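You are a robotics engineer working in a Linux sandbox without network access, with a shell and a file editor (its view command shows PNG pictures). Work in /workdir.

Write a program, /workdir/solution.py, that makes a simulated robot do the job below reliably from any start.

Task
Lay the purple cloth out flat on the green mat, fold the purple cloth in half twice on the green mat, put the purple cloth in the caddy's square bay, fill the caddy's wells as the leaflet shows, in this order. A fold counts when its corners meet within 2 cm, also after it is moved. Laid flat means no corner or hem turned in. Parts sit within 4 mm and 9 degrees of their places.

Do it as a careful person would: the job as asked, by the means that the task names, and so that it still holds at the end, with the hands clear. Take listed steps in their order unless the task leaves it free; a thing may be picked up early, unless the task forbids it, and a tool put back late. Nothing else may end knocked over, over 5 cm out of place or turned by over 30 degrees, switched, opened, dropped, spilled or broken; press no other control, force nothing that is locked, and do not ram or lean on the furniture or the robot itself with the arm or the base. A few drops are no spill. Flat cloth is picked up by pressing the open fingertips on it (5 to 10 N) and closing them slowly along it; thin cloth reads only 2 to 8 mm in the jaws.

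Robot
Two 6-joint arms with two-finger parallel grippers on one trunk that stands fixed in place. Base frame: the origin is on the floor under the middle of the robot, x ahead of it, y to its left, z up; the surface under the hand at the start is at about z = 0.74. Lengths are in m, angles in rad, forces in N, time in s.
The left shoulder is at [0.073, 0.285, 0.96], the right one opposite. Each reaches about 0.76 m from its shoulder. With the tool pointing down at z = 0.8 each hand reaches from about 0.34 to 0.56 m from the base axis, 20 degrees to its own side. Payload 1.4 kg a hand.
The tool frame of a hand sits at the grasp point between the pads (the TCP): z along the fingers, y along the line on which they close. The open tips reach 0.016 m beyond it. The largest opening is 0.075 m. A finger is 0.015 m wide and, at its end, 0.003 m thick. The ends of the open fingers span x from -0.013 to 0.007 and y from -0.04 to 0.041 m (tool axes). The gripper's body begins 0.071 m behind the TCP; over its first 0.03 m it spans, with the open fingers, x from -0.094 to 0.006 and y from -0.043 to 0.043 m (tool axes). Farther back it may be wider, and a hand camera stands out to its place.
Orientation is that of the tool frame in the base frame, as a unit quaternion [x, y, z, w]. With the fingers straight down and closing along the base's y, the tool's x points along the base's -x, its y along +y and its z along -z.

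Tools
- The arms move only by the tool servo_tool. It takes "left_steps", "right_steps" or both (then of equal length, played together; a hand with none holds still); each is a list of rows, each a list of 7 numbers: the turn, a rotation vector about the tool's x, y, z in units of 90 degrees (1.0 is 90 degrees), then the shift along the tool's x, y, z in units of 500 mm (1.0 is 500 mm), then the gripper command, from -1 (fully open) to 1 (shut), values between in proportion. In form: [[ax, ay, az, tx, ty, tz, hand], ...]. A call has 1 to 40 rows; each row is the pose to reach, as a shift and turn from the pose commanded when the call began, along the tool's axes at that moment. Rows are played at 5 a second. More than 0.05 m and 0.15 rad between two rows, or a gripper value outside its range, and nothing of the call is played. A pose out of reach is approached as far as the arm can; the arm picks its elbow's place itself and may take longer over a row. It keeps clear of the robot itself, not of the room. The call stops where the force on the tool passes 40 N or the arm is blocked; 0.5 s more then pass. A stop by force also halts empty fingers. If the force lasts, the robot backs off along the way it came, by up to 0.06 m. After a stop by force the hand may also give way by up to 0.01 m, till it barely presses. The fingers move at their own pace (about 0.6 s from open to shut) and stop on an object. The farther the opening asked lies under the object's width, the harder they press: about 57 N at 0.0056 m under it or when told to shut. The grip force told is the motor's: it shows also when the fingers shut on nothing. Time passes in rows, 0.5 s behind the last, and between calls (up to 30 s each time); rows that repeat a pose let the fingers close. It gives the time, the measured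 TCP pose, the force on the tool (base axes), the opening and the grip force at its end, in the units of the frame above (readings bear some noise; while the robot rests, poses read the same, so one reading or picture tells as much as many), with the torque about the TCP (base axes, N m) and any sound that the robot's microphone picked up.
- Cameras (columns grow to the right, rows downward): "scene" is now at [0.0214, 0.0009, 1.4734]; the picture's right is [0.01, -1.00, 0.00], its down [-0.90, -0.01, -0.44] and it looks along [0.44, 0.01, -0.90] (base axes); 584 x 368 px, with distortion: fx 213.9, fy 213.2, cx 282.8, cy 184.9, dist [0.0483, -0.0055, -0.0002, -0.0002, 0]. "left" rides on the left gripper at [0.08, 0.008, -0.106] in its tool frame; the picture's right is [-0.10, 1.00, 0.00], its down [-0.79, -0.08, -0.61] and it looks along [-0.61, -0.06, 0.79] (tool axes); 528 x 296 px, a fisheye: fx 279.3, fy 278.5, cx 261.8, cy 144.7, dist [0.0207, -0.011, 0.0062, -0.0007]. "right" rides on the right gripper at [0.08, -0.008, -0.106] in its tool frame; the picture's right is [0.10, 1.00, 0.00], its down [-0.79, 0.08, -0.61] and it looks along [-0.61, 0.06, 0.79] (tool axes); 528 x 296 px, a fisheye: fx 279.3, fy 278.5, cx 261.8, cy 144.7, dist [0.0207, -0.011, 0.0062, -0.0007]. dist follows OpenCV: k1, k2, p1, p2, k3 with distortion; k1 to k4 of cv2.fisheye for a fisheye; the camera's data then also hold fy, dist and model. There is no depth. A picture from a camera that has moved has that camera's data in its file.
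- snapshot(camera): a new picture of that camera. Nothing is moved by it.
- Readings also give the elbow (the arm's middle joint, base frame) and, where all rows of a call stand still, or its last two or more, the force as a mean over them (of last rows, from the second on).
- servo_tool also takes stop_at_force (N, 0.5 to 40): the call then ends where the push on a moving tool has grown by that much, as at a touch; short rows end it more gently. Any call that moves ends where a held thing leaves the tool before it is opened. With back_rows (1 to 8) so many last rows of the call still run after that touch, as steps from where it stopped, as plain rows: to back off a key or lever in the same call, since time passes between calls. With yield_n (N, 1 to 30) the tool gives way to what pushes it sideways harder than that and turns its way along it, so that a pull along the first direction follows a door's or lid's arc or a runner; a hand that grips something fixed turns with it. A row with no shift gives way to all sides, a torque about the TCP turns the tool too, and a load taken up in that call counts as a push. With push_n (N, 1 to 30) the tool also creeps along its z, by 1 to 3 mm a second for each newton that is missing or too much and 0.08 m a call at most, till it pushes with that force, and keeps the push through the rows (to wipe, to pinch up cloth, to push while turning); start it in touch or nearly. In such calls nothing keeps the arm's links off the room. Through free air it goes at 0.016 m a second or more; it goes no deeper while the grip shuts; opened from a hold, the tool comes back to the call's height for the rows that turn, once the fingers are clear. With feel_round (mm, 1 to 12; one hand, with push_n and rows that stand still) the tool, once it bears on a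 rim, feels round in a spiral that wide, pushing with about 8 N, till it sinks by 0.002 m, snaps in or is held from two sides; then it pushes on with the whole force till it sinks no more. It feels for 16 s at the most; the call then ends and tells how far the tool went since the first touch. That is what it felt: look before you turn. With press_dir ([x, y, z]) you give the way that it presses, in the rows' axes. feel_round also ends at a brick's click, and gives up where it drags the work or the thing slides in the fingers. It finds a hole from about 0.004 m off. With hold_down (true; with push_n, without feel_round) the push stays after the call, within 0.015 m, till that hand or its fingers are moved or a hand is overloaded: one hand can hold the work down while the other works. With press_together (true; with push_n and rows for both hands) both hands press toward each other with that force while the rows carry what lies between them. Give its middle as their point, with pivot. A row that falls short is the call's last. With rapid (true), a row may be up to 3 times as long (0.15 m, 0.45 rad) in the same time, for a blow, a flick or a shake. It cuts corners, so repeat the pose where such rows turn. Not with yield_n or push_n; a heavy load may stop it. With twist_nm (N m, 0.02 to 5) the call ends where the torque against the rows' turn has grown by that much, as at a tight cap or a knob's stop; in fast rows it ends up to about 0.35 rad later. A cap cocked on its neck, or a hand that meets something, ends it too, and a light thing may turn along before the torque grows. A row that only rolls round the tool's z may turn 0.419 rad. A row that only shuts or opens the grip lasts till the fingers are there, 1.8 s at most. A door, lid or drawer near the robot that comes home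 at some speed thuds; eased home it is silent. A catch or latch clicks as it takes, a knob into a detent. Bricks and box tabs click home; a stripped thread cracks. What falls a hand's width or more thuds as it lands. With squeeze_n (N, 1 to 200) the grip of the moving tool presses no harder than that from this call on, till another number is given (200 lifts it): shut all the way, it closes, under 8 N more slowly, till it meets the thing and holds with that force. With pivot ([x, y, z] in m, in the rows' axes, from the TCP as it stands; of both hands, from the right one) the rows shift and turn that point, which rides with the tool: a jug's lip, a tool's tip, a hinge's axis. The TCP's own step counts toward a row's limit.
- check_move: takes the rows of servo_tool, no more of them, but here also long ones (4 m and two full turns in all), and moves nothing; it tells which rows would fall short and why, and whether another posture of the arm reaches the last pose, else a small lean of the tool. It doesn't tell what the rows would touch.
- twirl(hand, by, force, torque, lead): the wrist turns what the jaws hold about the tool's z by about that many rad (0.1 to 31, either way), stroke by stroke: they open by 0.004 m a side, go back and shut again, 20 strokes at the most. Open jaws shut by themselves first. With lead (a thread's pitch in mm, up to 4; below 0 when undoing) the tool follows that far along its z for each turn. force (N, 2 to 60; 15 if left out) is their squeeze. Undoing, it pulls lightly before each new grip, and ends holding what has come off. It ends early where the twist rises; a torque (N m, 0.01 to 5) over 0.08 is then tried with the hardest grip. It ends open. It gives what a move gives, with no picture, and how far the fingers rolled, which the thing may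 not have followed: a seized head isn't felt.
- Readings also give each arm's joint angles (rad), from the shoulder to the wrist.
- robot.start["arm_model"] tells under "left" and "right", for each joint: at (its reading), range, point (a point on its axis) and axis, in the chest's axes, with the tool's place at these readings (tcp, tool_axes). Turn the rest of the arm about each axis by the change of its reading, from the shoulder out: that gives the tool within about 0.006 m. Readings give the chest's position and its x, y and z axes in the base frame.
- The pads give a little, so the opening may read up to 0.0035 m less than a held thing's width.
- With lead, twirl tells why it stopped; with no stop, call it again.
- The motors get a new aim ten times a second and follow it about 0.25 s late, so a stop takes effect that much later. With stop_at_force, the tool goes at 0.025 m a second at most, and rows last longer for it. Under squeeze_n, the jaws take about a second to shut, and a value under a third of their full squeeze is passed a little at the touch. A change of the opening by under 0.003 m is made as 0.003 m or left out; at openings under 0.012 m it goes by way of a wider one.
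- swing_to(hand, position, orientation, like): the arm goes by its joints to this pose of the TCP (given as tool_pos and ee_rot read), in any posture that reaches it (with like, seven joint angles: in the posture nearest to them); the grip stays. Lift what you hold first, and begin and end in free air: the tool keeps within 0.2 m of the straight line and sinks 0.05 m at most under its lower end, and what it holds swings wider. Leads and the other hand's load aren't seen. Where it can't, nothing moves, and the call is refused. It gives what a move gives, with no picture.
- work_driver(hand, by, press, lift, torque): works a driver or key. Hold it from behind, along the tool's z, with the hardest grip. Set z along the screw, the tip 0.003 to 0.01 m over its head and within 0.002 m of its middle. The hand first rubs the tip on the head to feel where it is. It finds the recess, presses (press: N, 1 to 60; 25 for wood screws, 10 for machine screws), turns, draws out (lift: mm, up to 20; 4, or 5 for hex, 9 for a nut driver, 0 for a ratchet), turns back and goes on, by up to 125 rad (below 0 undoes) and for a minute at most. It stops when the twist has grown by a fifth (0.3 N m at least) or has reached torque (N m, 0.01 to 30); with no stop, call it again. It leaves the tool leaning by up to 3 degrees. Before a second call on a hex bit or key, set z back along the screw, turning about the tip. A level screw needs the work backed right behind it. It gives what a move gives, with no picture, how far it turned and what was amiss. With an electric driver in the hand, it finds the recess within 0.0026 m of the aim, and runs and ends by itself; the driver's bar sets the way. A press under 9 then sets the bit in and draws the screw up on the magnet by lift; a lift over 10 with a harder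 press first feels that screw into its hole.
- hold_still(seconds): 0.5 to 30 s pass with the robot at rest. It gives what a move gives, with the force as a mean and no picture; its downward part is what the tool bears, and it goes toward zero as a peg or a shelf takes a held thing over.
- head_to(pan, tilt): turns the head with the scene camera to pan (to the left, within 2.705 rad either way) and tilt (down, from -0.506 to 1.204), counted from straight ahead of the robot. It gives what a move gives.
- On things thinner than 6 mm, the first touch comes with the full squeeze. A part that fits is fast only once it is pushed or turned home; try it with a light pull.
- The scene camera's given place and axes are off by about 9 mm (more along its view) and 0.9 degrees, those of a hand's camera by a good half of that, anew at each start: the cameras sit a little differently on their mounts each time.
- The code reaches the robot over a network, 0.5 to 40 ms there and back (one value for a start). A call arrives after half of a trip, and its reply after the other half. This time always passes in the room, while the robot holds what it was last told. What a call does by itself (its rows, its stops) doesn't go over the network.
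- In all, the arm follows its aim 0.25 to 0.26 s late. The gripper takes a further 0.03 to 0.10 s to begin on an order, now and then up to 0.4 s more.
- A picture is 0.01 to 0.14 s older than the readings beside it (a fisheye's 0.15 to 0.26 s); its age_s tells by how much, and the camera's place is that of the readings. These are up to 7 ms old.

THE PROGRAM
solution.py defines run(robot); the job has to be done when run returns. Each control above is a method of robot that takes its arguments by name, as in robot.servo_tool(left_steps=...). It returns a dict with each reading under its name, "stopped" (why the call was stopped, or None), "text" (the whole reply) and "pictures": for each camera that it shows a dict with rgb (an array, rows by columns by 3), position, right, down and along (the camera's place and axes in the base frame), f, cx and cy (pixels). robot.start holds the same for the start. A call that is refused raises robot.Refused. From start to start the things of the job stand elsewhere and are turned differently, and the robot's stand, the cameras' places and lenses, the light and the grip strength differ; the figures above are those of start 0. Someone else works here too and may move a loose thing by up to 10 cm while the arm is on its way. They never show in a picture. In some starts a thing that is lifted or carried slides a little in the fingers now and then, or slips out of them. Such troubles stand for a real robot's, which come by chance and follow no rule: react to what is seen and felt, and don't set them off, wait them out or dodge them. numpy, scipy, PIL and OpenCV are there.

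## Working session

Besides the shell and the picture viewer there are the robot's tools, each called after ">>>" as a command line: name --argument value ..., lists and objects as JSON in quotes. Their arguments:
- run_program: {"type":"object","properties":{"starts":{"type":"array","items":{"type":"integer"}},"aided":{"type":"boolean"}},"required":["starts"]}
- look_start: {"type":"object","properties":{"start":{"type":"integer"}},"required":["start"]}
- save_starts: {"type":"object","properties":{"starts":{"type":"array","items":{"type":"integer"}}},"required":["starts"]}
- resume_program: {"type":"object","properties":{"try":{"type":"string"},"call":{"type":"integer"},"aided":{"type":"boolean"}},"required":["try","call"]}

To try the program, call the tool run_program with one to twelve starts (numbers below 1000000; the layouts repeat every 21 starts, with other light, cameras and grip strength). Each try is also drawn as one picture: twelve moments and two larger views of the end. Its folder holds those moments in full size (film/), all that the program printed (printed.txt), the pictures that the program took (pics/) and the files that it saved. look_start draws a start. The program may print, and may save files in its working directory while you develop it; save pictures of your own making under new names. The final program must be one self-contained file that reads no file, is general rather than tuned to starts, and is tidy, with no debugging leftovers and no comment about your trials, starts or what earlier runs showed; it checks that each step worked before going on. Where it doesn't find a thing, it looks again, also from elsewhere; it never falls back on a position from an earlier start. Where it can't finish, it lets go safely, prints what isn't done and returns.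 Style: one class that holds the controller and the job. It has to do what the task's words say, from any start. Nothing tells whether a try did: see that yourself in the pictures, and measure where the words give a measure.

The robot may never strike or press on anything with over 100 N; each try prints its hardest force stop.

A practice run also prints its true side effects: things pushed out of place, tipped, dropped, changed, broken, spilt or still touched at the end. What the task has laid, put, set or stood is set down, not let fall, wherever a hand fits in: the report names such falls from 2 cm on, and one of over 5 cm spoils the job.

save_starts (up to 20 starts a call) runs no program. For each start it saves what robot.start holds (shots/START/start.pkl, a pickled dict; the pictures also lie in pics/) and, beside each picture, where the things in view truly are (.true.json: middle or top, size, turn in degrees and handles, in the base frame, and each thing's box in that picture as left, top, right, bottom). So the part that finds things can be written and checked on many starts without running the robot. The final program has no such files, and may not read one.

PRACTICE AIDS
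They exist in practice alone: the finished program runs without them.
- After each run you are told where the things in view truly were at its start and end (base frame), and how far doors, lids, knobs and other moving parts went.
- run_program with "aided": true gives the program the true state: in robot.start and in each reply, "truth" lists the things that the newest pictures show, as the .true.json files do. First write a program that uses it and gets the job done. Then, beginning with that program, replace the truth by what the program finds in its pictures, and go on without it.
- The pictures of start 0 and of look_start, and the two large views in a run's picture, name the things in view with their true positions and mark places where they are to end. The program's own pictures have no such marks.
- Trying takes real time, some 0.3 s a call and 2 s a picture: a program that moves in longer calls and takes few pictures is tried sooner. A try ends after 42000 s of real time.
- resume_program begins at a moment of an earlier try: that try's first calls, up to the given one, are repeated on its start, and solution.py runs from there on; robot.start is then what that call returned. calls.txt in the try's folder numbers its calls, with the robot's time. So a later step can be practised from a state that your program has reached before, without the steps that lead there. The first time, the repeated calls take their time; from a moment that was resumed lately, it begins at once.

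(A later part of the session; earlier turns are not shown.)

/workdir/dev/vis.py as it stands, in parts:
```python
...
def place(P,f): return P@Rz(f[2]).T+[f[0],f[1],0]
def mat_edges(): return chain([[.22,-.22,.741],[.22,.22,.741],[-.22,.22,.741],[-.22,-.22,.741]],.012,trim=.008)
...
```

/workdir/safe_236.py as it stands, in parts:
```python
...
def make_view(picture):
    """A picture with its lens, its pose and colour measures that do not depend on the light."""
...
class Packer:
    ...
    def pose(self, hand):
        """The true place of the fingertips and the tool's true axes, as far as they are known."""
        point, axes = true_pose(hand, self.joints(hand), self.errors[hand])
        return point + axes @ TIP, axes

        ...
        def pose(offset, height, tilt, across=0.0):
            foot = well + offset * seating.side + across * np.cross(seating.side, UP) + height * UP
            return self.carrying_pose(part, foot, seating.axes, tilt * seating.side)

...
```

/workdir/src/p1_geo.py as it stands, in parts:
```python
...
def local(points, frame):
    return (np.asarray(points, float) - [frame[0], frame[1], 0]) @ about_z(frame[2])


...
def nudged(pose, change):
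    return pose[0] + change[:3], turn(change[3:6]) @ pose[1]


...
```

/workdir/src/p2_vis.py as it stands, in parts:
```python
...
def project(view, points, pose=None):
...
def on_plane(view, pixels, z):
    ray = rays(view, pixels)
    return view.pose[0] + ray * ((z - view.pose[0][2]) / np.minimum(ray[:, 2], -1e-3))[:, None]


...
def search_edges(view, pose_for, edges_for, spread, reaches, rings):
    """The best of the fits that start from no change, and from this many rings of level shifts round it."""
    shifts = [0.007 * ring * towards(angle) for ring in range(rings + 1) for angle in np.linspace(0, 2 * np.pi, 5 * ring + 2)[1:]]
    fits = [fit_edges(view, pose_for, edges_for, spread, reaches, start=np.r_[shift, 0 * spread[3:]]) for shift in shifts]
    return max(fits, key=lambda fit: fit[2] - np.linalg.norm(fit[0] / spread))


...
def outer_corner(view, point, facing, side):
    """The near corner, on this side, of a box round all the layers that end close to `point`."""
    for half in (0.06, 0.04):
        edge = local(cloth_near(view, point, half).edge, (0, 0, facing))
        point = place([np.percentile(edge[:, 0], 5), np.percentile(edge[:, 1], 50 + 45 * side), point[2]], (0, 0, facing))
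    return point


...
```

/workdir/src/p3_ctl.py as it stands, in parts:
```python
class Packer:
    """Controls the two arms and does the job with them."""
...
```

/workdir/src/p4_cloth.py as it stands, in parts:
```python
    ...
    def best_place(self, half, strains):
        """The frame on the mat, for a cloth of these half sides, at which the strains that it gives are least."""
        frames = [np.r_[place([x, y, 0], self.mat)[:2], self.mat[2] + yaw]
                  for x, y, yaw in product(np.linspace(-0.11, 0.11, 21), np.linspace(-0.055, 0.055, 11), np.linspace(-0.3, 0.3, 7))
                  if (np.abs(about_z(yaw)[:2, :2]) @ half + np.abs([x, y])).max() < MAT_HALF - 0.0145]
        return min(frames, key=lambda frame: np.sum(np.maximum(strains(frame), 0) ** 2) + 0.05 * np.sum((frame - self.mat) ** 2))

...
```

View /workdir/view/a.png

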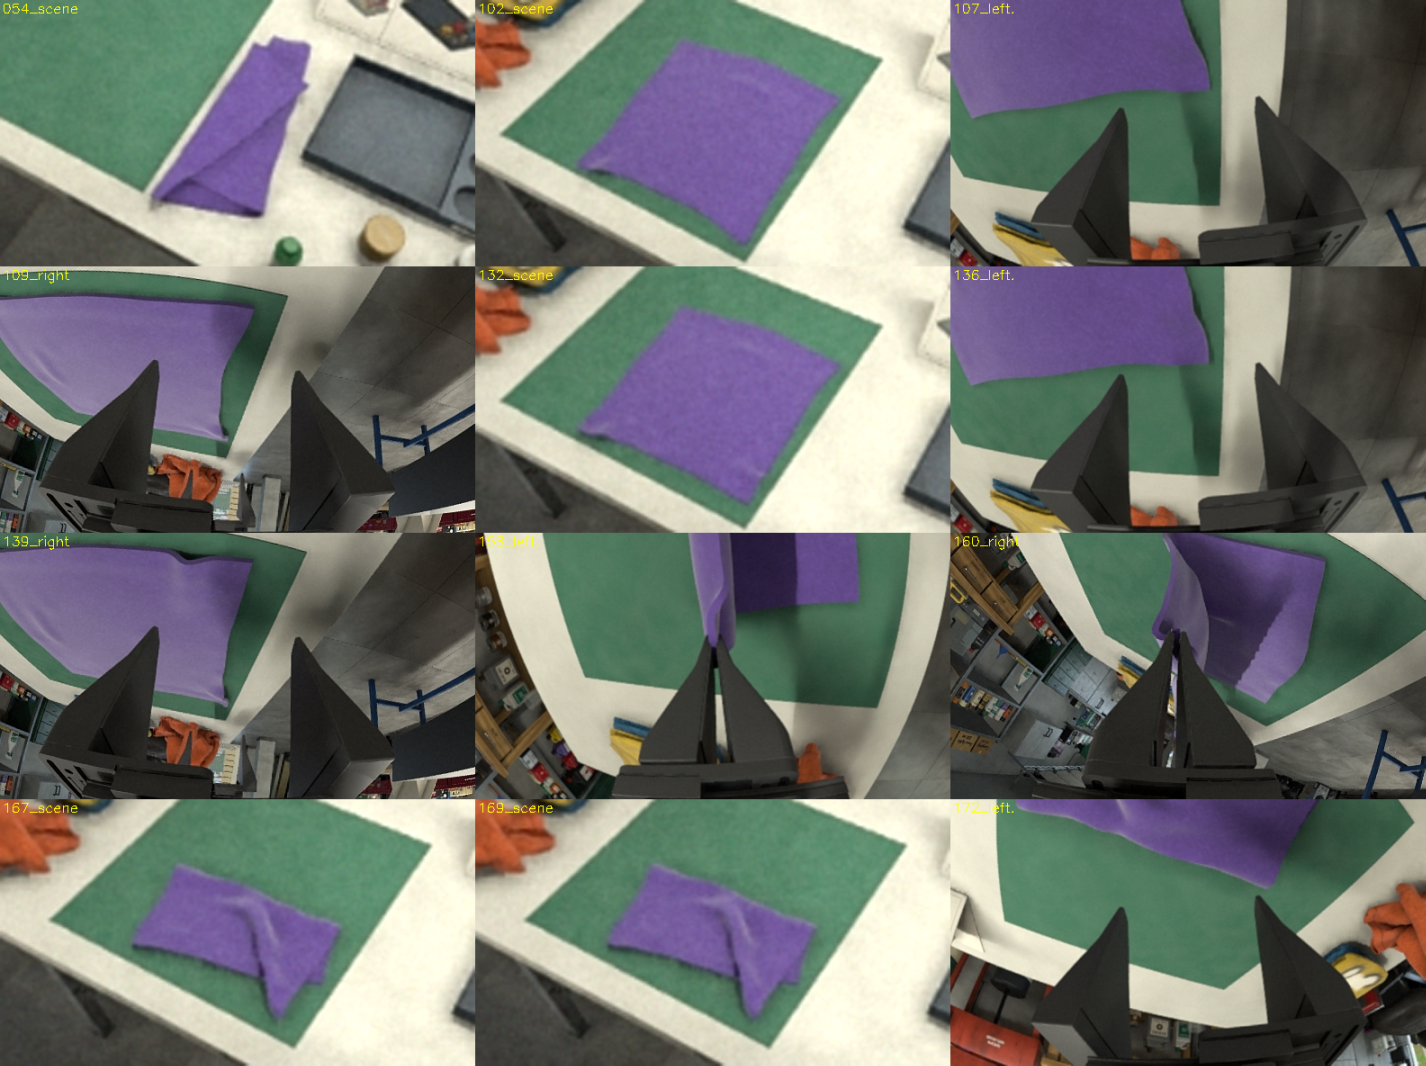

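```bash
cd /workdir && cat src/p2_vis.py | sed -n 1,300p
```

```text
# ---- Pictures --------------------------------------------------------------------------
def half_level(core, strength):
    """Grows the sure part of a coloured patch out to where the colour has fallen by half."""
    core = cv2.morphologyEx(core.astype(np.float32), cv2.MORPH_OPEN, np.ones((3, 3), np.uint8))
    weight = cv2.GaussianBlur(core, (0, 0), 2.5)
    level = cv2.GaussianBlur(core * strength, (0, 0), 2.5) / (weight + 1e-6)
    return ((weight > 0.03) & (strength > 0.55 * level) | (weight > 0.8)).astype(np.float32)


def make_view(picture):
    """A picture with its lens, its pose and colour measures that do not depend on the light."""
    image = cv2.GaussianBlur(picture["rgb"].astype(np.float32), (0, 0), 0.8)
    logs, value = np.log(image + 6), image.mean(2)
    red, blue = logs[..., 0] - logs[..., 1], logs[..., 2] - logs[..., 1]
    fisheye, palest = picture["model"] == "fisheye", image.min(2) >= np.percentile(image.min(2), 98.5)
    cast = np.clip([np.median(red[palest]), np.median(blue[palest])], *np.multiply((-1, 1), 0.1 if fisheye else 0.5))
    grey = (np.abs(red - cast[0]) < 0.25) & (np.abs(blue - cast[1]) < 0.3)
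    white = grey & (value >= np.percentile(value[grey], 92)) if grey.any() else ~grey
    red, blue = red - np.median(red[white]), blue - np.median(blue[white])
    colour = image / np.median(image[white], 0)
    axes = Rotation.from_matrix(np.c_[picture["right"], picture["down"], picture["along"]]).as_matrix()
    return SimpleNamespace(
        rgb=picture["rgb"], pose=(np.array(picture["position"], float), axes),
        focal=np.array([picture["f"], picture["fy"]]), centre=np.array([picture["cx"], picture["cy"]]),
        lens=np.array(picture["dist"]), fisheye=fisheye,
        red=red, blue=blue, value=value / np.median(value[white]), colour=colour,
        green=((red < -0.25) & (blue < -0.02) & (blue > red)).astype(np.float32),
        purple=half_level((red > 0.1) & (blue > 0.28) & (blue > red), colour @ np.float32([-0.5, -0.5, 1])),
        hidden=np.zeros(value.shape, np.float32))


def project(view, points, pose=None):
    eye, axes = pose or view.pose
    seen, k = (np.asarray(points, float) - eye) @ axes, view.lens
    if view.fisheye:
        radius = np.hypot(seen[..., 0], seen[..., 1]) + 1e-12
        angle = np.arctan2(radius, seen[..., 2])
        a2 = np.minimum(angle ** 2, 2.2)
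        flat = seen[..., :2] * (angle * (1 + a2 * (k[0] + a2 * (k[1] + a2 * (k[2] + a2 * k[3])))) / radius)[..., None]
    else:
        x, y = np.moveaxis(seen[..., :2] / np.maximum(seen[..., 2:], 1e-3), -1, 0)
        r2 = np.minimum(x * x + y * y, 5)
        gain = 1 + r2 * (k[0] + r2 * (k[1] + r2 * k[4]))
        flat = np.stack([x * gain + 2 * k[2] * x * y + k[3] * (r2 + 2 * x * x),
                         y * gain + k[2] * (r2 + 2 * y * y) + 2 * k[3] * x * y], -1)
    return flat * view.focal + view.centre


def rays(view, pixels):
    flat = (np.asarray(pixels, float).reshape(-1, 2) - view.centre) / view.focal
    if view.fisheye:
        flat = cv2.fisheye.undistortPoints(flat[:, None], np.eye(3), view.lens)[:, 0]
    else:
        flat = cv2.undistortPoints(flat[:, None], np.eye(3), view.lens)[:, 0]
    return unit(np.c_[flat, np.ones(len(flat))]) @ view.pose[1].T


def on_plane(view, pixels, z):
    ray = rays(view, pixels)
    return view.pose[0] + ray * ((z - view.pose[0][2]) / np.minimum(ray[:, 2], -1e-3))[:, None]


def sample(image, pixels, outside=0):
    shape = pixels.shape[:-1]
    count = pixels.size // 2
    rows = np.resize(np.clip(pixels, -1e4, 1e4).astype(np.float32), (count // 512 + 1, 512, 2))
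    values = cv2.remap(image, rows, None, cv2.INTER_LINEAR, borderMode=cv2.BORDER_CONSTANT, borderValue=outside)
    return values.reshape((-1,) + image.shape[2:])[:count].reshape(shape + image.shape[2:])


def grid(frame, xs, ys, z):
    x, y = np.meshgrid(xs, ys, indexing="ij")
    return place(np.stack([x, y, np.full_like(x, z)], -1), frame)


def image_normals(view, points, directions, pose=None):
    """Pixels and outward normals of an outline that runs anticlockwise in the picture."""
    pixels = project(view, points, pose)
    along = unit(project(view, points + 1e-4 * directions, pose) - pixels)
    return pixels, np.c_[-along[:, 1], along[:, 0]]


def find_edges(view, pixels, normals, reach, kind):
    """Looks along each normal for an edge of this kind: where it is, and whether one is there."""
    steps = np.arange(-reach - 4, reach + 4.01, 0.5)
    line = pixels[:, None] + steps[None, :, None] * normals[:, None]
    value = sample(view.value, line)
    deep, inner, outer, beyond = slice(0, -16), slice(4, -12), slice(12, -4), slice(16, None)
    rise = value[:, 10:-6] - value[:, 6:-10]
    hidden = sample(view.hidden, line, 1) > (0.6 if kind == "part" else 0)
    ok = ~(hidden[:, inner] | hidden[:, outer] | hidden[:, 8:-8])
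    cloth_or_mat = sample(view.green + view.purple, line) > 0.5
    if kind == "mat":
        ok &= (sample(view.green, line[:, deep]) > 0.5) & (value[:, beyond] > 1.35 * value[:, deep])
        ok &= (np.abs(sample(view.red, line[:, beyond])) < 0.15) & ~cloth_or_mat[:, beyond]
    elif kind == "rim":
        ok &= (value[:, inner] < 0.55) & (value[:, beyond] > np.maximum(1.5 * value[:, inner], 0.35))
        ok &= (np.abs(sample(view.blue, line[:, beyond])) < 0.15) & ~cloth_or_mat[:, deep]
    elif kind == "well":
        ok &= (value[:, outer] < 0.55) & (value[:, outer] > 1.25 * value[:, inner])
        ok &= np.abs(sample(view.red, line[:, inner])) < 0.3
    elif kind == "brink":
        rise = -rise
        ok &= (value[:, inner] < 0.6) & (value[:, inner] > 1.3 * value[:, outer])
        ok &= np.abs(sample(view.red, line[:, inner])) < 0.3
    elif kind == "finger":
        ok = (value[:, inner] < 0.35) & (value[:, beyond] > 1.5 * value[:, inner]) & ~cloth_or_mat[:, deep]
    elif kind == "part":
        colour = np.sqrt(sample(view.colour, line))
        rise = np.linalg.norm(colour[:, 10:-6] - colour[:, 6:-10], axis=2)
    score = np.where(ok, rise, 0) * (1 - 0.3 * np.abs(steps[8:-8]) / reach)
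    rows, best = np.arange(len(pixels)), np.clip(score.argmax(1), 1, score.shape[1] - 2)
    before, peak, after = rise[rows, best - 1], rise[rows, best], rise[rows, best + 1]
    found = (score[rows, best] > (0.015 if kind in ("well", "brink", "part") else 0.035)) & (peak >= np.maximum(before, after))
    offset = steps[8:-8][best] + found * 0.25 * (before - after) / np.minimum(before - 2 * peak + after, -1e-6)
    return pixels + offset[:, None] * normals, found


def match_edges(view, edges, reach, pose=None):
    """Model points of which the edge was found, with the pixel found and its normal."""
    matches = [(np.zeros((0, 3)), np.zeros((0, 2)), np.zeros((0, 2)))]
    for kind, points, directions in edges:
        if len(points):
            pixels, normals = image_normals(view, points, directions, pose)
            pixels, found = find_edges(view, pixels, normals, reach, kind)
            matches.append((points[found], pixels[found], normals[found]))
    return [np.concatenate(column) for column in zip(*matches)]


def mat_edges(frame):
    corners = np.array([[1, -1, 0], [1, 1, 0], [-1, 1, 0], [-1, -1, 0]]) * MAT_HALF + MAT_Z * UP
    return [("mat", *outline(place(corners, frame), 0.012, trim=0.008))]


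def caddy_edges(frame, eye, seated=()):
    """The caddy's top edges, the rims of its empty wells and the tops of the seated parts, where they show a contrast from `eye`."""
    eye, (x, y) = local(eye, frame), CADDY_HALF
    block = outline([[-x, -0.04, BLOCK_Z], [-x, -y, BLOCK_Z], [x, -y, BLOCK_Z], [x, -0.04, BLOCK_Z]], 0.01, False, 0.005)
    walls = outline([[x, -0.03, WALL_Z], [x, y, WALL_Z], [-x, y, WALL_Z], [-x, -0.03, WALL_Z]], 0.011, False, 0.005)
    edges = []
    for (points, directions), solid in ((block, True), (walls, False)):
        facing = ((eye - points) * np.cross(directions, UP)).sum(1) / (eye[2] - points[:, 2])
        edges.append(("rim", points[facing < -0.02], directions[facing < -0.02]))
        if solid:
            edges.append(("brink", points[facing > 0.15], directions[facing > 0.15]))
    angles = np.linspace(0, 2 * np.pi, 24, endpoint=False)
    spokes = np.c_[np.cos(angles), np.sin(angles), 0 * angles]
    for well in np.delete(WELLS, [part.well for part in seated], 0):
        points = at_height(well, BLOCK_Z) + well[2] * spokes
        floor = points + (points - eye) * (BLOCK_Z - WELL_Z) / (eye[2] - BLOCK_Z)
        dark = np.linalg.norm(floor[:, :2] - well[:2], axis=1) > well[2] + 0.003
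        edges.append(("well", points[dark], np.cross(UP, spokes[dark])))
    for part in seated:
        top = at_height(WELLS[part.well], WELL_Z + part.height)
        far = spokes[spokes @ unit((top - eye) * [1, 1, 0]) > 0]
        edges.append(("part", top + part_radius(part, 0.99) * far, np.cross(UP, far)))
    return [(kind, place(points, frame), directions @ about_z(frame[2]).T) for kind, points, directions in edges]


def finger_edges(opening):
    edges = []
    for side in (1, -1):
        corners = (FINGER + [0, opening / 2, 0]) * [1, side, 1]
        corners = corners if opening > 0.02 else corners[:4]
        edges.append(("finger", *outline(corners[::side], 0.0025, closed=False)))
    return edges


def hand_mask(view, mount, opening):
    """The pixels that the hand's own fingers and body cover."""
    mask = np.zeros(view.value.shape, np.uint8)
    finger = np.r_[[[0.008, 0.026, -0.075], [0.008, 0.025, -0.06]], FINGER, [[-0.06, 0, -0.055], [-0.06, 0.02, -0.075]]]
    shapes = [(finger + [0, opening / 2, 0]) * [1, side, 1] for side in (1, -1)]
    shapes.append([[0.008, 0.06, -0.061], [0.008, -0.06, -0.061], [0.02, -0.06, -0.11], [0.02, 0.06, -0.11]])
    for shape in shapes:
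        cv2.fillPoly(mask, [project(view, outline(shape, 0.004)[0], mount).round().astype(np.int32)], 1)
    return cv2.dilate(mask, np.ones((7, 7), np.uint8)).astype(np.float32)


def fit_edges(view, pose_for, edges_for, spread, reaches, blur=0.4, start=0.0):
    """Finds the small change whose camera pose lays the model's edges on those of the picture.

    Gives the change, its information matrix and the number of edge points that agree.
    """
    change = np.zeros(len(spread)) + start
    for reach in reaches:
        pose = pose_for(change)
        points, pixels, normals = match_edges(view, edges_for(pose[0]), reach, pose)

        def misfit(trial):
            across = ((project(view, points, pose_for(trial)) - pixels) * normals).sum(1)
            across = across / max(reach / 6, blur)
            return np.r_[np.sign(across) * np.sqrt(np.log1p(across ** 2)), trial / spread]

        fit = least_squares(misfit, change, x_scale=spread, max_nfev=30)
        change = fit.x
    slopes = fit.jac[:len(points)]
    return change, slopes.T @ slopes, int((np.abs(fit.fun[:len(points)]) < 1.4).sum())


def search_edges(view, pose_for, edges_for, spread, reaches, rings):
    """The best of the fits that start from no change, and from this many rings of level shifts round it."""
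    shifts = [0.007 * ring * towards(angle) for ring in range(rings + 1) for angle in np.linspace(0, 2 * np.pi, 5 * ring + 2)[1:]]
    fits = [fit_edges(view, pose_for, edges_for, spread, reaches, start=np.r_[shift, 0 * spread[3:]]) for shift in shifts]
    return max(fits, key=lambda fit: fit[2] - np.linalg.norm(fit[0] / spread))


def cloth_shape(view, frame, xs, ys, z):
    """The cloth's outline, area and corners within a patch of the table, or None."""
    points, step = grid(frame, xs, ys, z), xs[1] - xs[0]
    pixels = project(view, points)
    hidden = sample(view.hidden, pixels, 1) > 0
    hidden[[0, -1]] = hidden[:, [0, -1]] = True
    mask = ((sample(view.purple, pixels) > 0.5) & ~hidden).astype(np.uint8)
    contours = cv2.findContours(mask, cv2.RETR_EXTERNAL, cv2.CHAIN_APPROX_NONE)[0]
    contour = max(contours, key=cv2.contourArea, default=None)
    if contour is None or cv2.contourArea(contour) * step ** 2 < 0.0004:
        return None
    mask = cv2.drawContours(np.zeros(mask.shape, np.float32), [contour], -1, 1, -1)
    columns, rows = contour[:, 0].T
    disc = cv2.getStructuringElement(cv2.MORPH_ELLIPSE, (2 * round(0.016 / step) + 1,) * 2).astype(np.float32)
    share = cv2.filter2D(mask, -1, disc / disc.sum())[rows, columns]
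    inside = cv2.filter2D(mask[..., None] * points, -1, disc / disc.sum())[rows, columns] / share[:, None]
    free = cv2.distanceTransform((~hidden).astype(np.uint8), cv2.DIST_L2, 3)[rows, columns] * step > 0.008
    edge, corners = points[rows, columns], []
    for i in np.argsort(share):
        near = np.linalg.norm(edge - edge[i], axis=1) < 0.022
        if share[i] > 0.49:
            break
        if free[i] and share[i] <= share[near].min():
            corners.append(Corner(edge[i], unit(at_height(edge[i] - inside[i], 0)), share[i], view.pose[0]))
        free &= ~near
    return SimpleNamespace(edge=edge, corners=corners, area=mask.sum() * step ** 2,
                           middle=points[mask > 0].mean(0), view=view)


def hem_shadow(view, a, b):
    """How clearly a step in brightness, as at a hem that lies on top, runs over the cloth from a to b."""
    share, across = np.linspace(0.1, 0.9, 30)[:, None], unit(np.cross(UP, b - a))
    offsets = np.arange(-0.012, 0.013, 0.004)
    lines = np.array([a + share * (b - a) + (first + share * (last - first) + 4 * bow * share * (1 - share)) * across
                      for first in offsets for last in offsets for bow in offsets])
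    pixels = [project(view, lines + offset * across) for offset in (-0.009, -0.003, 0.003, 0.009)]
    steps = np.diff([np.log(sample(view.value, spot) + 0.02) for spot in pixels], axis=0)
    step = np.clip((steps[1] - (steps[0] + steps[2]) / 2) / 0.12, -1, 1)
    inside = cv2.erode(view.purple, np.ones((3, 3), np.uint8))
    return np.abs((step * sample(inside, pixels[0]) * sample(inside, pixels[3])).mean(1)).max()


def cloth_near(view, point, half=0.08):
    steps = np.arange(-half, half, 0.001)
    shape = cloth_shape(view, (point[0], point[1], 0), steps, steps, point[2])
    if shape is None:
        raise Trouble("the cloth is not where it was expected")
    return shape


def corner_near(view, point, outward, within=0.035):
    """The cloth's corner that points `outward` close to `point`."""
    costs = [(np.linalg.norm(corner.point - point) + 0.3 * corner.share, corner)
             for corner in cloth_near(view, point).corners
             if corner.outward @ outward > 0.6 and np.linalg.norm(corner.point - point) < within]
    if not costs:
        raise Trouble("a corner of the cloth is not where it was expected")
    return min(costs, key=lambda entry: entry[0])[1]


def outer_corner(view, point, facing, side):
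    """The near corner, on this side, of a box round all the layers that end close to `point`."""
    for half in (0.06, 0.04):
        edge = local(cloth_near(view, point, half).edge, (0, 0, facing))
        point = place([np.percentile(edge[:, 0], 5), np.percentile(edge[:, 1], 50 + 45 * side), point[2]], (0, 0, facing))
    return point


def edge_near(view, point, inward):
    """Where a line through `point` along the heading `inward` enters the cloth."""
    edge = local(cloth_near(view, point, 0.035).edge, (*point[:2], inward))
    return point + np.percentile(edge[np.argsort(np.abs(edge[:, 1]))[:32], 0], 20) * towards(inward)


def corner_at(corner, z):
    """The corner moved along its line of sight to another height."""
    ray = corner.point - corner.eye
    return corner._replace(point=corner.eye + ray * (z - corner.eye[2]) / ray[2])


def cloth_box(shape, yaw):
    """The smallest box round the cloth: its frame, its sides, and the cloth's own corners in it.

    The corners come in the order near right, near left, far left, far right.
    """
    turned = np.radians(cv2.minAreaRect(shape.edge[:, :2].astype(np.float32))[2])
    yaw += wrap(turned - yaw, np.pi / 2)
    edge = local(shape.edge, (0, 0, yaw))
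    frame = np.r_[place((edge.min(0) + edge.max(0)) / 2, (0, 0, yaw))[:2], yaw]
    corners = shape.edge[(edge[:, :2] @ [[-1, -1, 1, 1], [-1, 1, 1, -1]]).argmax(0)]
    return frame, np.ptp(edge[:, :2], axis=0), corners
```

```bash
cd /workdir && cat src/p3z_world.py; grep -n "def look" -A42 src/p3_ctl.py; cat dev/devtools.py | head -80; cat d4.sh
```

```text
    # ---- The things on the table -------------------------------------------------------
    def fit_caddy(self, view, reaches, rings=0):
        """Moves the caddy's frame onto its edges in a picture."""
        frame, given = self.caddy, view.pose

        def pose_for(change):
            return place(local(given[0], frame + change), frame), about_z(-change[2]) @ given[1]

        change, _, count = search_edges(view, pose_for, lambda eye: caddy_edges(frame, eye, self.seated),
                                        np.array([0.008, 0.008, 0.05]), reaches, rings)
        if count >= 20:
            self.caddy = frame + change
        self.poses.update({part: (self.well(part), np.eye(3)) for part in self.seated})

    def measure_caddy(self):
        """Refines the caddy's frame in a hand picture that also shows the mat."""
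        self.rise("right")
        self.swing({"right": self.viewpoint("right", place([0, CADDY_HALF[1], WALL_Z], self.caddy), 0.38, 0, 0.885, 0.4)})
        view = self.look("right", ("mat",))
        self.fit_caddy(view, (9, 5, 2.5), 4)
        self.register("right", view, ("mat", "caddy"))
        self.fit_caddy(view, (2.5,))

    def well(self, part):
        return place(at_height(WELLS[part.well], WELL_Z), self.caddy)

    def survey_table(self):
        """Finds the caddy and the loose parts from the head."""
        self.park()
        for aside in (0.0, -0.5, 0.4):
            view = self.scene(aside)
            guess = caddy_guess(view, self.mat)
            if guess is not None:
                if self.caddy is None or (np.abs(guess - self.caddy) > [0.018, 0.018, 0.1]).any():
                    self.caddy = guess
                    self.fit_caddy(view, (3, 2.5, 2.5), 4)
                    self.measure_caddy()
                self.find_parts(view)
                return view
        raise Trouble("the caddy is not to be seen")

    def table_spots(self, step):
        """The spots on the table, short of the leaflet, at which a part may be."""
        spots = grid(self.mat, np.arange(-0.274, 0.2, step), np.arange(-0.76, 0.22, step), TABLE_Z).reshape(-1, 3)
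        return spots[gap_to_box(local(spots, self.caddy), *LEAFLET_ROOM) > 0.01]

    def resting(self, part, spots):
        """The spots at the height at which the part rests there: on the table, on the caddy or in a well."""
        inside = local(spots, self.caddy)[:, :2]
        wells = np.delete(WELLS, [other.well for other in self.seated], 0)
        wells = wells[wells[:, 2] > part.radius]
        heights = np.select([(cdist(inside, wells[:, :2]) < wells[:, 2] - part.radius + 0.002).any(1),
                             gap_to_box(inside, -CADDY_HALF, CADDY_HALF) > 0, inside[:, 1] > BAY_MIDDLE[1] - BAY_HALF],
                            [WELL_Z, TABLE_Z, STACK_Z], BLOCK_Z)
        return np.c_[spots[:, :2], heights]

    def find_parts(self, view):
        """Gives each loose part the pose in which it fits the picture best, the clearest part first."""
        table, guesses = self.table_spots(0.004), {}
        for part in self.loose():
            spots, lost = self.resting(part, table), part in self.lost
            spots = spots if lost else spots[spots[:, 2] == TABLE_Z]
            guesses[part] = misfits, _, _ = part_guesses([view], part, spots, np.arange(0, 6.2, 0.35) if lost else ())
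            if part in self.poses:
                misfits += np.interp(np.linalg.norm((spots - spot_under(part, self.poses[part]))[:, :2], axis=1),
                                     [0.005, 0.02, 0.12, 0.3], [0, 0.02, 0.04, 0.08])
            for spot in self.lost.get(part, ()):
                misfits += 0.06 * (np.linalg.norm(spots - spot, axis=1) < 0.025)
        for part in self.seated + [None] * len(guesses):
            if part is None:
                part = min(guesses, key=lambda part: guesses[part][0].min())
                misfits, feet, postures = guesses.pop(part)
                posture, spot = np.unravel_index(misfits.argmin(), misfits.shape)
                self.poses[part] = feet[posture][spot], postures[posture]
            for other, (misfits, feet, postures) in guesses.items():
                for row, foot, axes in zip(misfits, feet, postures):
                    core = foot + np.array([0.15, 0.5, 0.85])[:, None, None] * other.height * axes[:, 2]
                    row[gap_to_part(core, part, self.poses[part]).min(0) < other.radius - 0.006] = 1

    def lose(self, part, *spots):
        """Notes that a part may now lie anywhere; if it was sought so before, also the spots where it is not."""
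        self.lost[part] = self.lost[part] + spots if part in self.lost else ()

    def loose(self):
        return [part for part in PARTS if part not in self.seated]

    def clearance(self, pose, opening, moved=()):
        """How far the fingers, and how far the rest of the hand, stay from the things on the table.

        `moved` gives the pose of a part that is between the fingers.
        """
        gaps, moved = [], dict(moved)
        for points, fingers in zip(hand_points(round(opening, 3)), (True, False)):
            points = pose[0] + points @ pose[1].T
            inside = local(points, self.caddy)
            top = [CADDY_HALF[0], BAY_MIDDLE[1] - BAY_HALF, BLOCK_Z] if fingers else [*CADDY_HALF, WALL_Z]
            gap = [gap_to_box(inside, [*-CADDY_HALF, 0], top), points[:, 2] - TABLE_Z + fingers,
                   gap_to_box(inside - np.outer(inside[:, 2] - TABLE_Z, [0.35, 0, 0]), *LEAFLET_ROOM)]
            gap += [gap_to_part(points, part, pose) for part, pose in {**self.poses, **moved}.items() if not (fingers and part in moved)]
            gaps.append(np.min(gap))
        return gaps
231:    def look(self, hand, things=("mat", "caddy")):
232-        """A picture from a resting hand, registered on the edges of these things."""
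233-        self.reply = self.robot.hold_still(seconds=0.5)
234-        view = self.snapshot(hand)
235-        self.register(hand, view, things)
236-        return view
237-
238-    def register(self, hand, view, things, coarse=False):
239-        """Finds the hand's true pose from its picture, and learns the arm's errors from it."""
240-        mount = self.mount[hand]
241-        tool, fingers = true_pose(hand, view.joints, self.errors[hand]), hand_mask(view, mount, view.opening)
242-        view.pose = compose(tool, mount)
243-        view.hidden = np.max([fingers] + [part_mask(view, part, compose(tool, (foot + TIP, axes))) for part, (foot, axes) in self.held.items()]
244-                             + [part_mask(view, part, pose) / 2 for part, pose in self.poses.items() if part not in self.held], 0)
245-        spread, reaches, rings = np.array([0.003] * 3 + [0.007] * 3), (7, 4, 2.5), 1 if "mat" in things else 2
246-        if coarse:
247-            spread, reaches, rings = np.array([0.015] * 3 + [0.05] * 3), (45, 30, 18, 10, 6, 3, 2.5), 0
248-        change, weight, view.support = search_edges(view, lambda change: compose(nudged(tool, change), mount),
249-                                                    lambda eye: self.landmarks(eye, things), spread, reaches, rings)
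250-        view.tool, view.hidden = nudged(tool, change), fingers
251-        view.pose = compose(view.tool, mount)
252-        if view.support >= 25:
253-            certainty = np.linalg.inv(4 * np.linalg.inv(weight + np.diag(spread ** -2.0) / 50)
254-                                      + np.diag([0.0008] * 3 + [0.002] * 3) ** 2)
255-            self.sightings[hand].append((view.joints, view.tool, np.linalg.cholesky(certainty).T))
256-            self.fit_arm(hand)
257-
258-    def fit_arm(self, hand):
259-        """Fits the arm's errors to its sightings, most closely in postures like the last one."""
260-        errors, last = self.errors[hand], self.sightings[hand][-1][0]
261-        for _ in range(3):
262-            slopes, misses = [np.diag(1 / ARM_SPREAD)], [-errors / ARM_SPREAD]
263-            for q, seen, weight in self.sightings[hand][-40:]:
264-                pose, slope = true_pose(hand, q, errors, slopes=True)
265-                miss = weight @ np.r_[seen[0] - pose[0], turn_of(seen[1] @ pose[1].T)]
266-                trust = 1 / np.sqrt(1 + miss @ miss / 12) / np.hypot(1, np.linalg.norm(q - last) / 0.3)
267-                slopes.append(trust * weight @ slope)
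268-                misses.append(trust * miss)
269-            errors = errors + np.linalg.lstsq(np.concatenate(slopes), np.concatenate(misses), rcond=None)[0]
270-        self.errors[hand] = errors
271-
272-    def viewpoint(self, hand, target, away=0.3, roll=0.0, lowest=0.865, slant=0.0):
273-        """A reachable pose from which the hand's camera sees `target` just clear of the fingertips."""

# ======== development harness ========
import pickle, os, sys, time, traceback
np.set_printoptions(precision=4,suppress=True,linewidth=170)
_dbg=open('dbg.txt','w') if not globals().get('OFFLINE') else sys.stdout
import builtins
def D(*a): builtins.print(*a,file=_dbg,flush=True)
if not globals().get('OFFLINE'): print=lambda t: D(t.replace('Trying again, as ','')[:-1])
class Spy:
    def __init__(s,robot): s.r=robot; s.start=robot.start; s.Refused=robot.Refused; s.n=0; s.pics=[]; s.lag=[]; s.truth={}; s.take(robot.start); s.job=None
    def take(s,r):
        for t in r.get('truth') or []: s.truth[t['name']]=t
    def __getattr__(s,k):
        def f(**a):
            r=getattr(s.r,k)(**a); s.n+=1; s.take(r)
            if k=='servo_tool': s.lag+=[np.r_[SIDE[h],len(a[h+'_steps']),s.job.command[h],np.delete(r[h+'_joint angles'],2),r[h+'_force'],r[h+'_tool_pos']] for h in SIDE if h+'_steps' in a and h not in s.job.adrift and not r['stopped']]
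            if k=='snapshot': s.pics.append(dict(n=s.n,cam=a['camera'],pic=r['pictures'][a['camera']],reply={k:v for k,v in s.job.reply.items() if k!='pictures'},truth=r.get('truth')))
            elif r.get('stopped') or any('out of reach' in x for x in r): D('!%d'%s.n,(r.get('stopped') or '').split(';')[0][15:].replace(' (right hand):','r').replace(' (left hand):','l').replace('the ','')[:22],*[x[0]+':'+r[x].split(': ')[-1].replace('the arm would ','')[:17] for x in r if 'out of reach' in x])
            if 'blocked' in (r.get('stopped') or ''): D(r['stopped'],r['left_force'],r['right_force'],r['left_tool_pos'],r['left_joint angles'],s.job.command['left'])
            return r
        return f
def state(j): return {k:({PARTS.index(p):f for p,f in v.items()} if k=='poses' else [PARTS.index(p) for p in v] if k=='seated' else v) for k,v in j.__dict__.items() if k not in('robot','reply','held','failed_grips','ruled_out','lost','last_view','lay_flat','bite')}
def mark(j,tag):
    pickle.dump(state(j),open(f'state_{tag}.pkl','wb')); D('MARK',tag,j.robot.n,'t',round(j.reply['t']))
def restore(j,path):
    j.adrift=set(); j.__dict__.update(pickle.load(open(path,'rb')))
    PARTS=[globals()['PARTS'][i] for i in ((1,0,2,4,3,5,6) if int(path.split('runs/')[1].split('_')[0])<235 else range(7))]
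    j.poses={PARTS[i]:f for i,f in j.poses.items()}; j.poses.update({PARTS[i]:(f,np.eye(3)) for i,f in j.__dict__.pop('feet',{}).items()}); j.seated=[PARTS[i] for i in j.seated]
    if j.gaze is None: j.gaze=j.pan=heading(place([0,-.2,0],j.mat))
    if 'aim' in j.__dict__: j.command={h:inverse(h,p)[0] for h,p in j.__dict__.pop('aim').items()}
def keep(j,view,tag=''):
    [e for e in j.robot.pics if e['pic']['rgb'] is view.rgb][0].update(pose=view.pose,tag=tag,hidden=view.hidden>0,tool=getattr(view,'tool',None),mat=j.mat,caddy=j.caddy); return view
def true_mat(j):
    T=j.robot.truth; m=np.array(T['green mat']['top']); d=np.array(T["caddy's square bay"]['top'])-m
    if not hasattr(j,'tm'): j.tm=np.r_[m[:2],heading(d)-np.arctan2(-.479,.030)]
    return j.tm
def mine(j,P): return place(local(P,true_mat(j)),j.mat)
def cloth(j,tag=''):
    keep(j,j.scene(),tag); c=j.robot.truth.get('purple cloth')
    if c: D(tag,'corners',np.round(local(c['own_corners'],true_mat(j))*1e3).astype(int).tolist(),'open',c['lies_open'],'top',c['top_z']); return mine(j,c['own_corners'])
def run(robot):
    spy=Spy(robot); j=Packer(spy); spy.job=j
    try: experiment(j)
    except Exception as e: D('EXC',repr(e),[f'{f.name}:{f.lineno}' for f in traceback.extract_tb(e.__traceback__) if f.name not in('g','run')])
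    np.save('lag.npy',spy.lag); pickle.dump(spy.pics,open('log.pkl','wb')); mark(j,'end'); robot.head_to(pan=2.5,tilt=-.4)
    with suppress(Exception): j.rise(*SIDE); j.swing({h:(arm_base(h)+[0,.4*SIDE[h],.25],tool_axes(1.6*SIDE[h],1.3)) for h in SIDE})
    [robot.snapshot(camera=c) for c in('scene','left','right')]
#!/bin/bash
cd /workdir; python3 - "$@" <<'Q'
import sys,glob,os,re
for d in sorted(glob.glob('runs/%s_start*'%sys.argv[1])):
    L=[l.strip() for l in open(d+'/dbg.txt').read().replace('the ','').split('\n') if l.strip() and not re.match(r'cad|WRONG|MARK|[ns]\d|w\d\.\d/\d\.\d$|@\d+ open 1.0 s\d+$|tow|[lr]-?\d\.\d$',l)]
    print(d.split('start')[1]+'L%d'%(int(d.split('start')[1])%21),';'.join(L)[:int(sys.argv[2]) if len(sys.argv)>2 else 900])
Q
date +%T
```

```bash
cd /workdir && cat runs/236_start1033/pics/160_right.json | head -c 900; echo; cat > dev/t201.py <<'E'
import sys,json,glob,cv2,numpy as np
sys.path.insert(0,'/workdir')
import importlib.util
spec=importlib.util.spec_from_file_location('S','/workdir/safe_236.py'); S=importlib.util.module_from_spec(spec); spec.loader.exec_module(S)
from PIL import Image
def load(run,n):
    f=glob.glob('/workdir/runs/%s/pics/%03d_*.png'%(run,n))[0]
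    p=json.load(open(f[:-3]+'json')); p['rgb']=np.array(Image.open(f).convert('RGB')); return S.make_view(p)
if __name__=='__main__':
    ims=[]
    for n in map(int,sys.argv[2].split(',')):
        v=load(sys.argv[1],n); im=v.rgb[...,::-1].copy()
        cs=cv2.findContours((v.purple>.5).astype(np.uint8),cv2.RETR_LIST,cv2.CHAIN_APPROX_NONE)[0]; cv2.drawContours(im,cs,-1,(0,255,255),1); ims.append(im)
        print(n,v.pose[0])
    cv2.imwrite('/workdir/view/a.png',np.hstack(ims))
E
python3 dev/t201.py 236_start1033 158,160
```

```text
{"position": [0.4419, 0.0551, 0.9201], "right": [-0.8325, 0.1843, -0.5224], "down": [-0.3963, 0.4609, 0.794], "along": [0.3871, 0.8681, -0.3106], "f": 279.3, "cx": 261.8, "cy": 144.7, "fy": 278.5, "dist": [0.0207, -0.011, 0.0062, -0.0007], "model": "fisheye", "age_s": 0.186}
158 [0.5057 0.3864 0.9846]
160 [0.4419 0.0551 0.9201]
```

View /workdir/view/a.png

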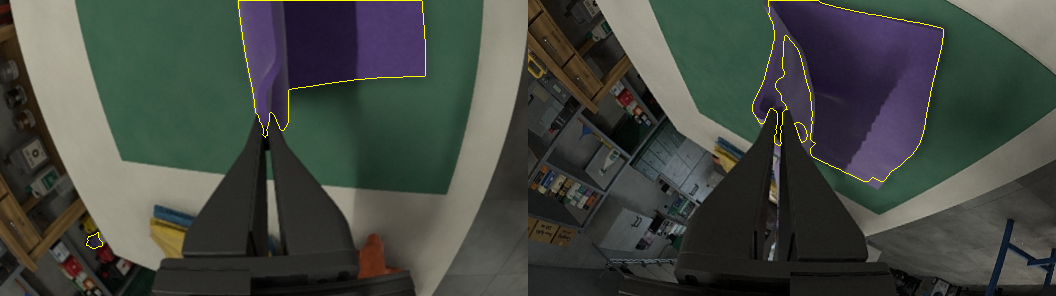

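```bash
cd /workdir && cat > dev/t202.py <<'E'
import sys; sys.path.insert(0,'/workdir/dev')
from t201 import *
np.set_printoptions(precision=3,suppress=True)
m=np.array([0.604,0.336]); d=np.array([0.519,-0.136])-m
mat=np.r_[m,np.arctan2(d[1],d[0])-np.arctan2(-.479,.030)]
j=S.Packer.__new__(S.Packer); j.mat=mat
strip=j.best_place([0.085,0.155],j.strip_strains)
frame=np.r_[S.place([-S.STRIP_START,0,0],strip)[:2],strip[2]]
print('mat',mat,'strip',strip,S.local(np.r_[strip[:2],0],mat),strip[2]-mat[2])
for n,side in((158,1),(160,-1)):
    v=load('236_start1033',n); given=v.pose
    ch,_,sup=S.search_edges(v,lambda c:S.nudged(given,c),lambda eye:S.mat_edges(mat),np.array([.015]*3+[.05]*3),(45,30,18,10,6,3,2.5),0)
    v.pose=S.nudged(given,ch); print(n,ch,sup)
    e=S.place([0.06,0.15*side,S.CLOTH_Z],frame)
    px={158:(425,76),160:(415,29)}[n]
    p=S.on_plane(v,px,S.CLOTH_Z)[0]
    print('expected',S.local(e,frame),S.local(e,mat),'seen',S.local(p,frame),S.local(p,mat),'px of expected',S.project(v,e))
    try: print(S.local(S.outer_corner(v,e,frame[2],side),frame))
    except Exception as x: print(x)
E
python3 dev/t202.py; sed -n 1,230p src/p3_ctl.py
```

```text
mat [ 0.604  0.336 -0.241] strip [ 0.508  0.314 -0.241] [-0.088 -0.044  0.   ] 0.0
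158 [-0.001 -0.    -0.002 -0.001 -0.013 -0.015] 56
expected [0.06  0.15  0.745] [-0.183  0.106  0.745] seen [0.073 0.135 0.745] [-0.17   0.091  0.745] px of expected [436.773  93.196]
[0.074 0.139 0.745]
160 [-0.002  0.004 -0.011 -0.044  0.024 -0.009] 81
expected [ 0.06  -0.15   0.745] [-0.183 -0.194  0.745] seen [ 0.127 -0.157  0.745] [-0.116 -0.201  0.745] px of expected [489.096  87.19 ]
the cloth is not where it was expected

class Packer:
    """Controls the two arms and does the job with them."""

    def __init__(self, robot):
        self.robot = robot
        self.reply = robot.start
        self.command = {hand: self.joints(hand) for hand in SIDE}
        self.adrift = set(SIDE)
        self.opening = {hand: FULL_OPENING for hand in SIDE}
        self.errors = {hand: np.zeros(len(ARM_SPREAD)) for hand in SIDE}
        self.mount = {hand: camera_on_tool(hand, np.zeros(6)) for hand in SIDE}
        self.sightings = {hand: [] for hand in SIDE}
        self.scene_change = np.zeros(6)
        self.pan = self.gaze = None
        self.mat = self.sheet = None
        self.caddy = None
        self.folds = 0
        self.poses, self.held = {}, {}
        self.seated, self.lost, self.failed_grips = [], {}, []

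    # ---- Moving the arms ---------------------------------------------------------------
    def read_pose(self, hand):
        return (np.array(self.reply[hand + "_tool_pos"], float),
                Rotation.from_quat(self.reply[hand + "_ee_rot"]).as_matrix())

    def joints(self, hand):
        return inverse(hand, self.read_pose(hand))[0]

    def pose(self, hand):
        """The true place of the fingertips and the tool's true axes, as far as they are known."""
        point, axes = true_pose(hand, self.joints(hand), self.errors[hand])
        return point + axes @ TIP, axes

    def width(self, hand):
        return self.reply[hand + "_gripper_width"]

    def solve(self, hand, pose):
        """The joint readings at which the fingertips are truly at `pose`, and the reach left over."""
        goal = reading = pose[0] - pose[1] @ TIP, pose[1]
        for _ in range(3):
            q = inverse(hand, reading)[0]
            read, true = forward(hand, q), true_pose(hand, q, self.errors[hand])
            reading = goal[0] + read[0] - true[0], read[1] @ true[1].T @ goal[1]
        return inverse(hand, reading)

    def reach(self, hand, tip, axes, spare=0.08, give=0.0):
        """The pose with the fingertips at `tip` that the arm can take with the least change of `axes`.

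        Where no axes will do, the tips may fall short by up to `give`.
        """
        q = self.solve(hand, (tip, axes))[0]
        read, true = forward(hand, q), true_pose(hand, q, self.errors[hand])
        across, stretch = towards(bearing(hand, tip) - np.pi / 2), unit(np.cross(axes[:, 2], tip - arm_base(hand)))
        for lean, hinge in product(np.arange(0, 1.5, 0.02), (stretch, -across, across, towards(np.pi / 2))):
            trial = turn(lean * hinge) @ axes
            for _ in range(2):
                q, margin = inverse(hand, (tip - trial @ TIP + read[0] - true[0], read[1] @ true[1].T @ trial))
                trial = trial @ about_z(SIDE[hand] * (q[5] - np.clip(q[5], -MOST_ROLL, MOST_ROLL)))
            if margin > spare - 0.05 and self.solve(hand, (tip, trial))[1] > spare:
                return tip, trial
        if give > 0:
            return self.reach(hand, tip + 0.006 * unit(arm_base(hand) + [0.3, 0, 0] - tip), axes, spare, give - 0.006)
        raise Trouble(f"the {hand} hand cannot reach {np.round(tip, 2).tolist()}")

    def choose(self, hand, options, opening, moved=(), room=(-1, 0.004)):
        """The cheapest of these options (cost, poses, ...) whose poses the arm reaches with room for fingers and hand."""
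        for option in sorted(options, key=lambda option: option[0]):
            if all(inverse(hand, (pose[0] - pose[1] @ TIP, pose[1]))[1] > -0.2 and self.solve(hand, pose)[1] > 0.1
                   and np.greater(self.clearance(pose, opening, moved), room).all() for pose in option[1]):
                return option[1:]
        raise Trouble(f"the {hand} hand has no pose with enough room")

    def play(self, commands, openings=None, **options):
        """Plays equally long lists of joint commands. Tells whether they ran to their end."""
        count = len(next(iter(commands.values())))
        table = {hand: np.c_[np.r_[[self.command[hand]], rows],
                             np.r_[self.opening[hand],
                                   np.broadcast_to((openings or {}).get(hand, self.opening[hand]), count)]]
                 for hand, rows in commands.items()}

        def rows_at(hand, times):
            rows = np.array([np.interp(times, np.arange(count + 1), column) for column in table[hand].T]).T
            return rows, [forward(hand, row)[:2] for row in rows]

        times = np.arange(count + 1.0)
        for limits in ((0.047, 0.142), (0.049, 0.147), (0.049, 0.147)):
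            sizes = np.max([[stride(a, b, *limits) for a, b in zip(poses, poses[1:])]
                            for _, poses in (rows_at(hand, times) for hand in table)], 0)
            times = np.concatenate([[0]] + [np.linspace(a, b, int(size) + 2)[1:] for a, b, size in zip(times, times[1:], sizes)])
        for chunk in np.array_split(times[1:], (len(times) + 38) // 40):
            steps = {}
            for hand in table:
                (point, axes, _), (rows, poses) = forward(hand, self.command[hand]), rows_at(hand, chunk)
                steps[hand + "_steps"] = [np.r_[turn_of(axes.T @ pose[1]) / (np.pi / 2), axes.T @ (pose[0] - point) / 0.5,
                                                np.clip(1 - 2 * row[6] / FULL_OPENING, -1, 1)].tolist() for row, pose in zip(rows, poses)]
                self.command[hand], self.opening[hand] = rows[-1, :6], rows[-1, 6]
            self.reply = self.robot.servo_tool(**steps, **options)
            cut_short = self.reply["stopped"] or any("out of reach" in key for key in self.reply)
            if cut_short or "push_n" in options:
                self.command.update({hand: self.joints(hand) for hand in commands})
                self.adrift |= set(commands)
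            if cut_short:
                return False
        return True

    def drive(self, paths, openings=None, rest=0, **options):
        """Takes the joints along their paths, leading each by as much as its friction holds it back."""
        commands = {}
        for hand, path in paths.items():
            last = self.joints(hand)
            lead, commands[hand] = self.command[hand] - last, []
            limits = np.clip(lead, -1.7 * JOINT_LAG, -JOINT_LAG), np.clip(lead, JOINT_LAG, 1.7 * JOINT_LAG)
            for q in list(path) + [path[-1]] * rest:
                lead, last = np.clip(lead + 3 * (q - last), *limits), q
                commands[hand].append(q + lead)
        return self.play(commands, openings, **options)

    def follow(self, routes, step=0.03, openings=None, rest=0, adapt=False, **options):
        """Moves the fingertips in straight lines, the hands passing their n-th poses together.

        With `adapt` the hands lean and roll away from the given axes where their reach calls for it.
        """
        paths, last = {hand: [] for hand in routes}, {hand: self.pose(hand) for hand in routes}
        for stage in zip(*routes.values()):
            goals = dict(zip(routes, stage))
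            count = 1 + int(max(stride(last[hand], goals[hand], step, min(0.12, 6 * step)) for hand in goals))
            for hand, goal in goals.items():
                poses = [between(last[hand], goal, (i + 1) / count) for i in range(count)]
                paths[hand] += [self.solve(hand, self.reach(hand, *pose, give=0.03) if adapt else pose)[0]
                                for pose in poses]
            last = goals
        return self.drive(paths, openings, rest, **options)

    def swing(self, goals, openings=None, rest=0):
        """Moves the hands through free air, each joint turning evenly."""
        ends = {hand: (self.joints(hand), self.solve(hand, goal)[0]) for hand, goal in goals.items()}
        count = 1
        for hand in goals:
            poses = [forward(hand, q)[:2] for q in np.linspace(*ends[hand], 9)]
            count = max(count, 1 + int(8 * max(stride(a, b, 0.045, 0.135) for a, b in zip(poses, poses[1:]))))
        return self.drive({hand: np.linspace(*ends[hand], count + 1)[1:] for hand in goals}, openings, rest)

    def settle(self, goals, tolerance=0.0015, tries=3):
        """Works off what the joints' friction leaves between the fingertips and their goal points, unless something holds them up."""
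        for _ in range(tries):
            commands = {}
            for hand, goal in goals.items():
                miss, (point, axes), q = goal - self.pose(hand)[0], self.read_pose(hand), self.joints(hand)
                if np.linalg.norm(miss) > tolerance and unit(miss) @ self.reply[hand + "_force"] > -12:
                    change = inverse(hand, (point + miss, axes))[0] - q
                    slack = np.maximum(JOINT_LAG - np.sign(change) * (self.command[hand] - q), 0)
                    commands[hand] = [self.command[hand] + change + 0.8 * slack * np.clip(change / 0.002, -1, 1)]
            if not commands or not self.play(commands):
                return

    def press(self, hands, force=7.0):
        """Lowers fingertips that are about to touch till they bear on what lies under them."""
        heights = {hand: np.inf for hand in hands}
        for _ in range(8):
            commands = {}
            for hand, before in heights.items():
                heights[hand], push = self.pose(hand)[0][2], self.reply[hand + "_force"][2]
                if push < force or (push < 2 * force and before - heights[hand] > 0.0012):
                    point, axes, _ = forward(hand, self.command[hand])
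                    depth = np.clip(0.0015 * (force - push), 0.003, 0.008)
                    commands[hand] = [inverse(hand, (point - depth * UP, axes))[0]]
            if not commands or not self.play(commands):
                return

    def grip(self, openings, rows=1, **options):
        widths = {hand: np.linspace(self.opening[hand], end, rows + 1)[1:] for hand, end in openings.items()}
        return (self.play({hand: [self.command[hand]] * rows for hand in openings}, widths, **options)
                or self.play({hand: [self.command[hand]] for hand in openings}, openings, **options))

    def rise(self, *hands, z=0.9):
        """Lifts the hands clear, and there pins down any command that a stop has left unknown."""
        poses = {hand: self.pose(hand) for hand in hands}
        routes = {hand: [(at_height(tip, z), axes)] for hand, (tip, axes) in poses.items() if tip[2] < z - 0.01}
        if routes:
            self.follow(routes, 0.03, adapt=True)
        for hand in sorted(self.adrift & set(hands)):
            q = self.joints(hand)
            with suppress(self.robot.Refused):
                self.reply = self.robot.swing_to(
                    hand=hand, position=list(self.reply[hand + "_tool_pos"]),
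                    orientation=list(self.reply[hand + "_ee_rot"]), like=list(self.reply[hand + "_joint angles"]))
                self.command[hand] = q
                self.adrift.remove(hand)

    def park(self, *hands):
        """Takes the hands out of the scene camera's sight."""
        hands = hands or tuple(SIDE)
        self.rise(*hands)
        self.swing({hand: (arm_base(hand) + [0.02, 0.23 * SIDE[hand], 0.015], tool_axes(1.48 * SIDE[hand], 0.1))
                    for hand in hands}, {hand: FULL_OPENING for hand in hands})

    # ---- Looking -----------------------------------------------------------------------
    def snapshot(self, camera):
        view = make_view(self.robot.snapshot(camera=camera)["pictures"][camera])
        if camera in SIDE:
            read_axes = view.pose[1] @ camera_on_tool(camera, np.zeros(6))[1].T
            view.joints, view.opening = inverse(camera, (self.read_pose(camera)[0], read_axes))[0], self.width(camera)
        return view

    def landmarks(self, eye, things):
        edges = mat_edges(self.mat) if "mat" in things else []
        if "caddy" in things and np.linalg.norm(eye[:2] - self.caddy[:2]) < 0.42:
            edges += caddy_edges(self.caddy, eye, self.seated)
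        return edges

    def turn_head(self, pan):
        if pan != self.pan:
            self.robot.head_to(pan=float(pan), tilt=1.0)
            self.reply, self.pan = self.robot.hold_still(seconds=0.5), pan

    def scene(self, aside=0.0):
        """A picture from the head, registered on the mat."""
        self.turn_head(self.gaze + aside)
        view = self.snapshot("scene")
        given = view.pose

        def pose_for(change):
            return compose(given, nudged((np.zeros(3), np.eye(3)), self.scene_change + change))

        change, _, count = fit_edges(view, pose_for, lambda eye: mat_edges(self.mat),
                                     np.array([0.002] * 3 + [0.004] * 3), (4, 2.5))
        view.pose = pose_for(change if count > 30 else np.zeros(6))
        return view
```

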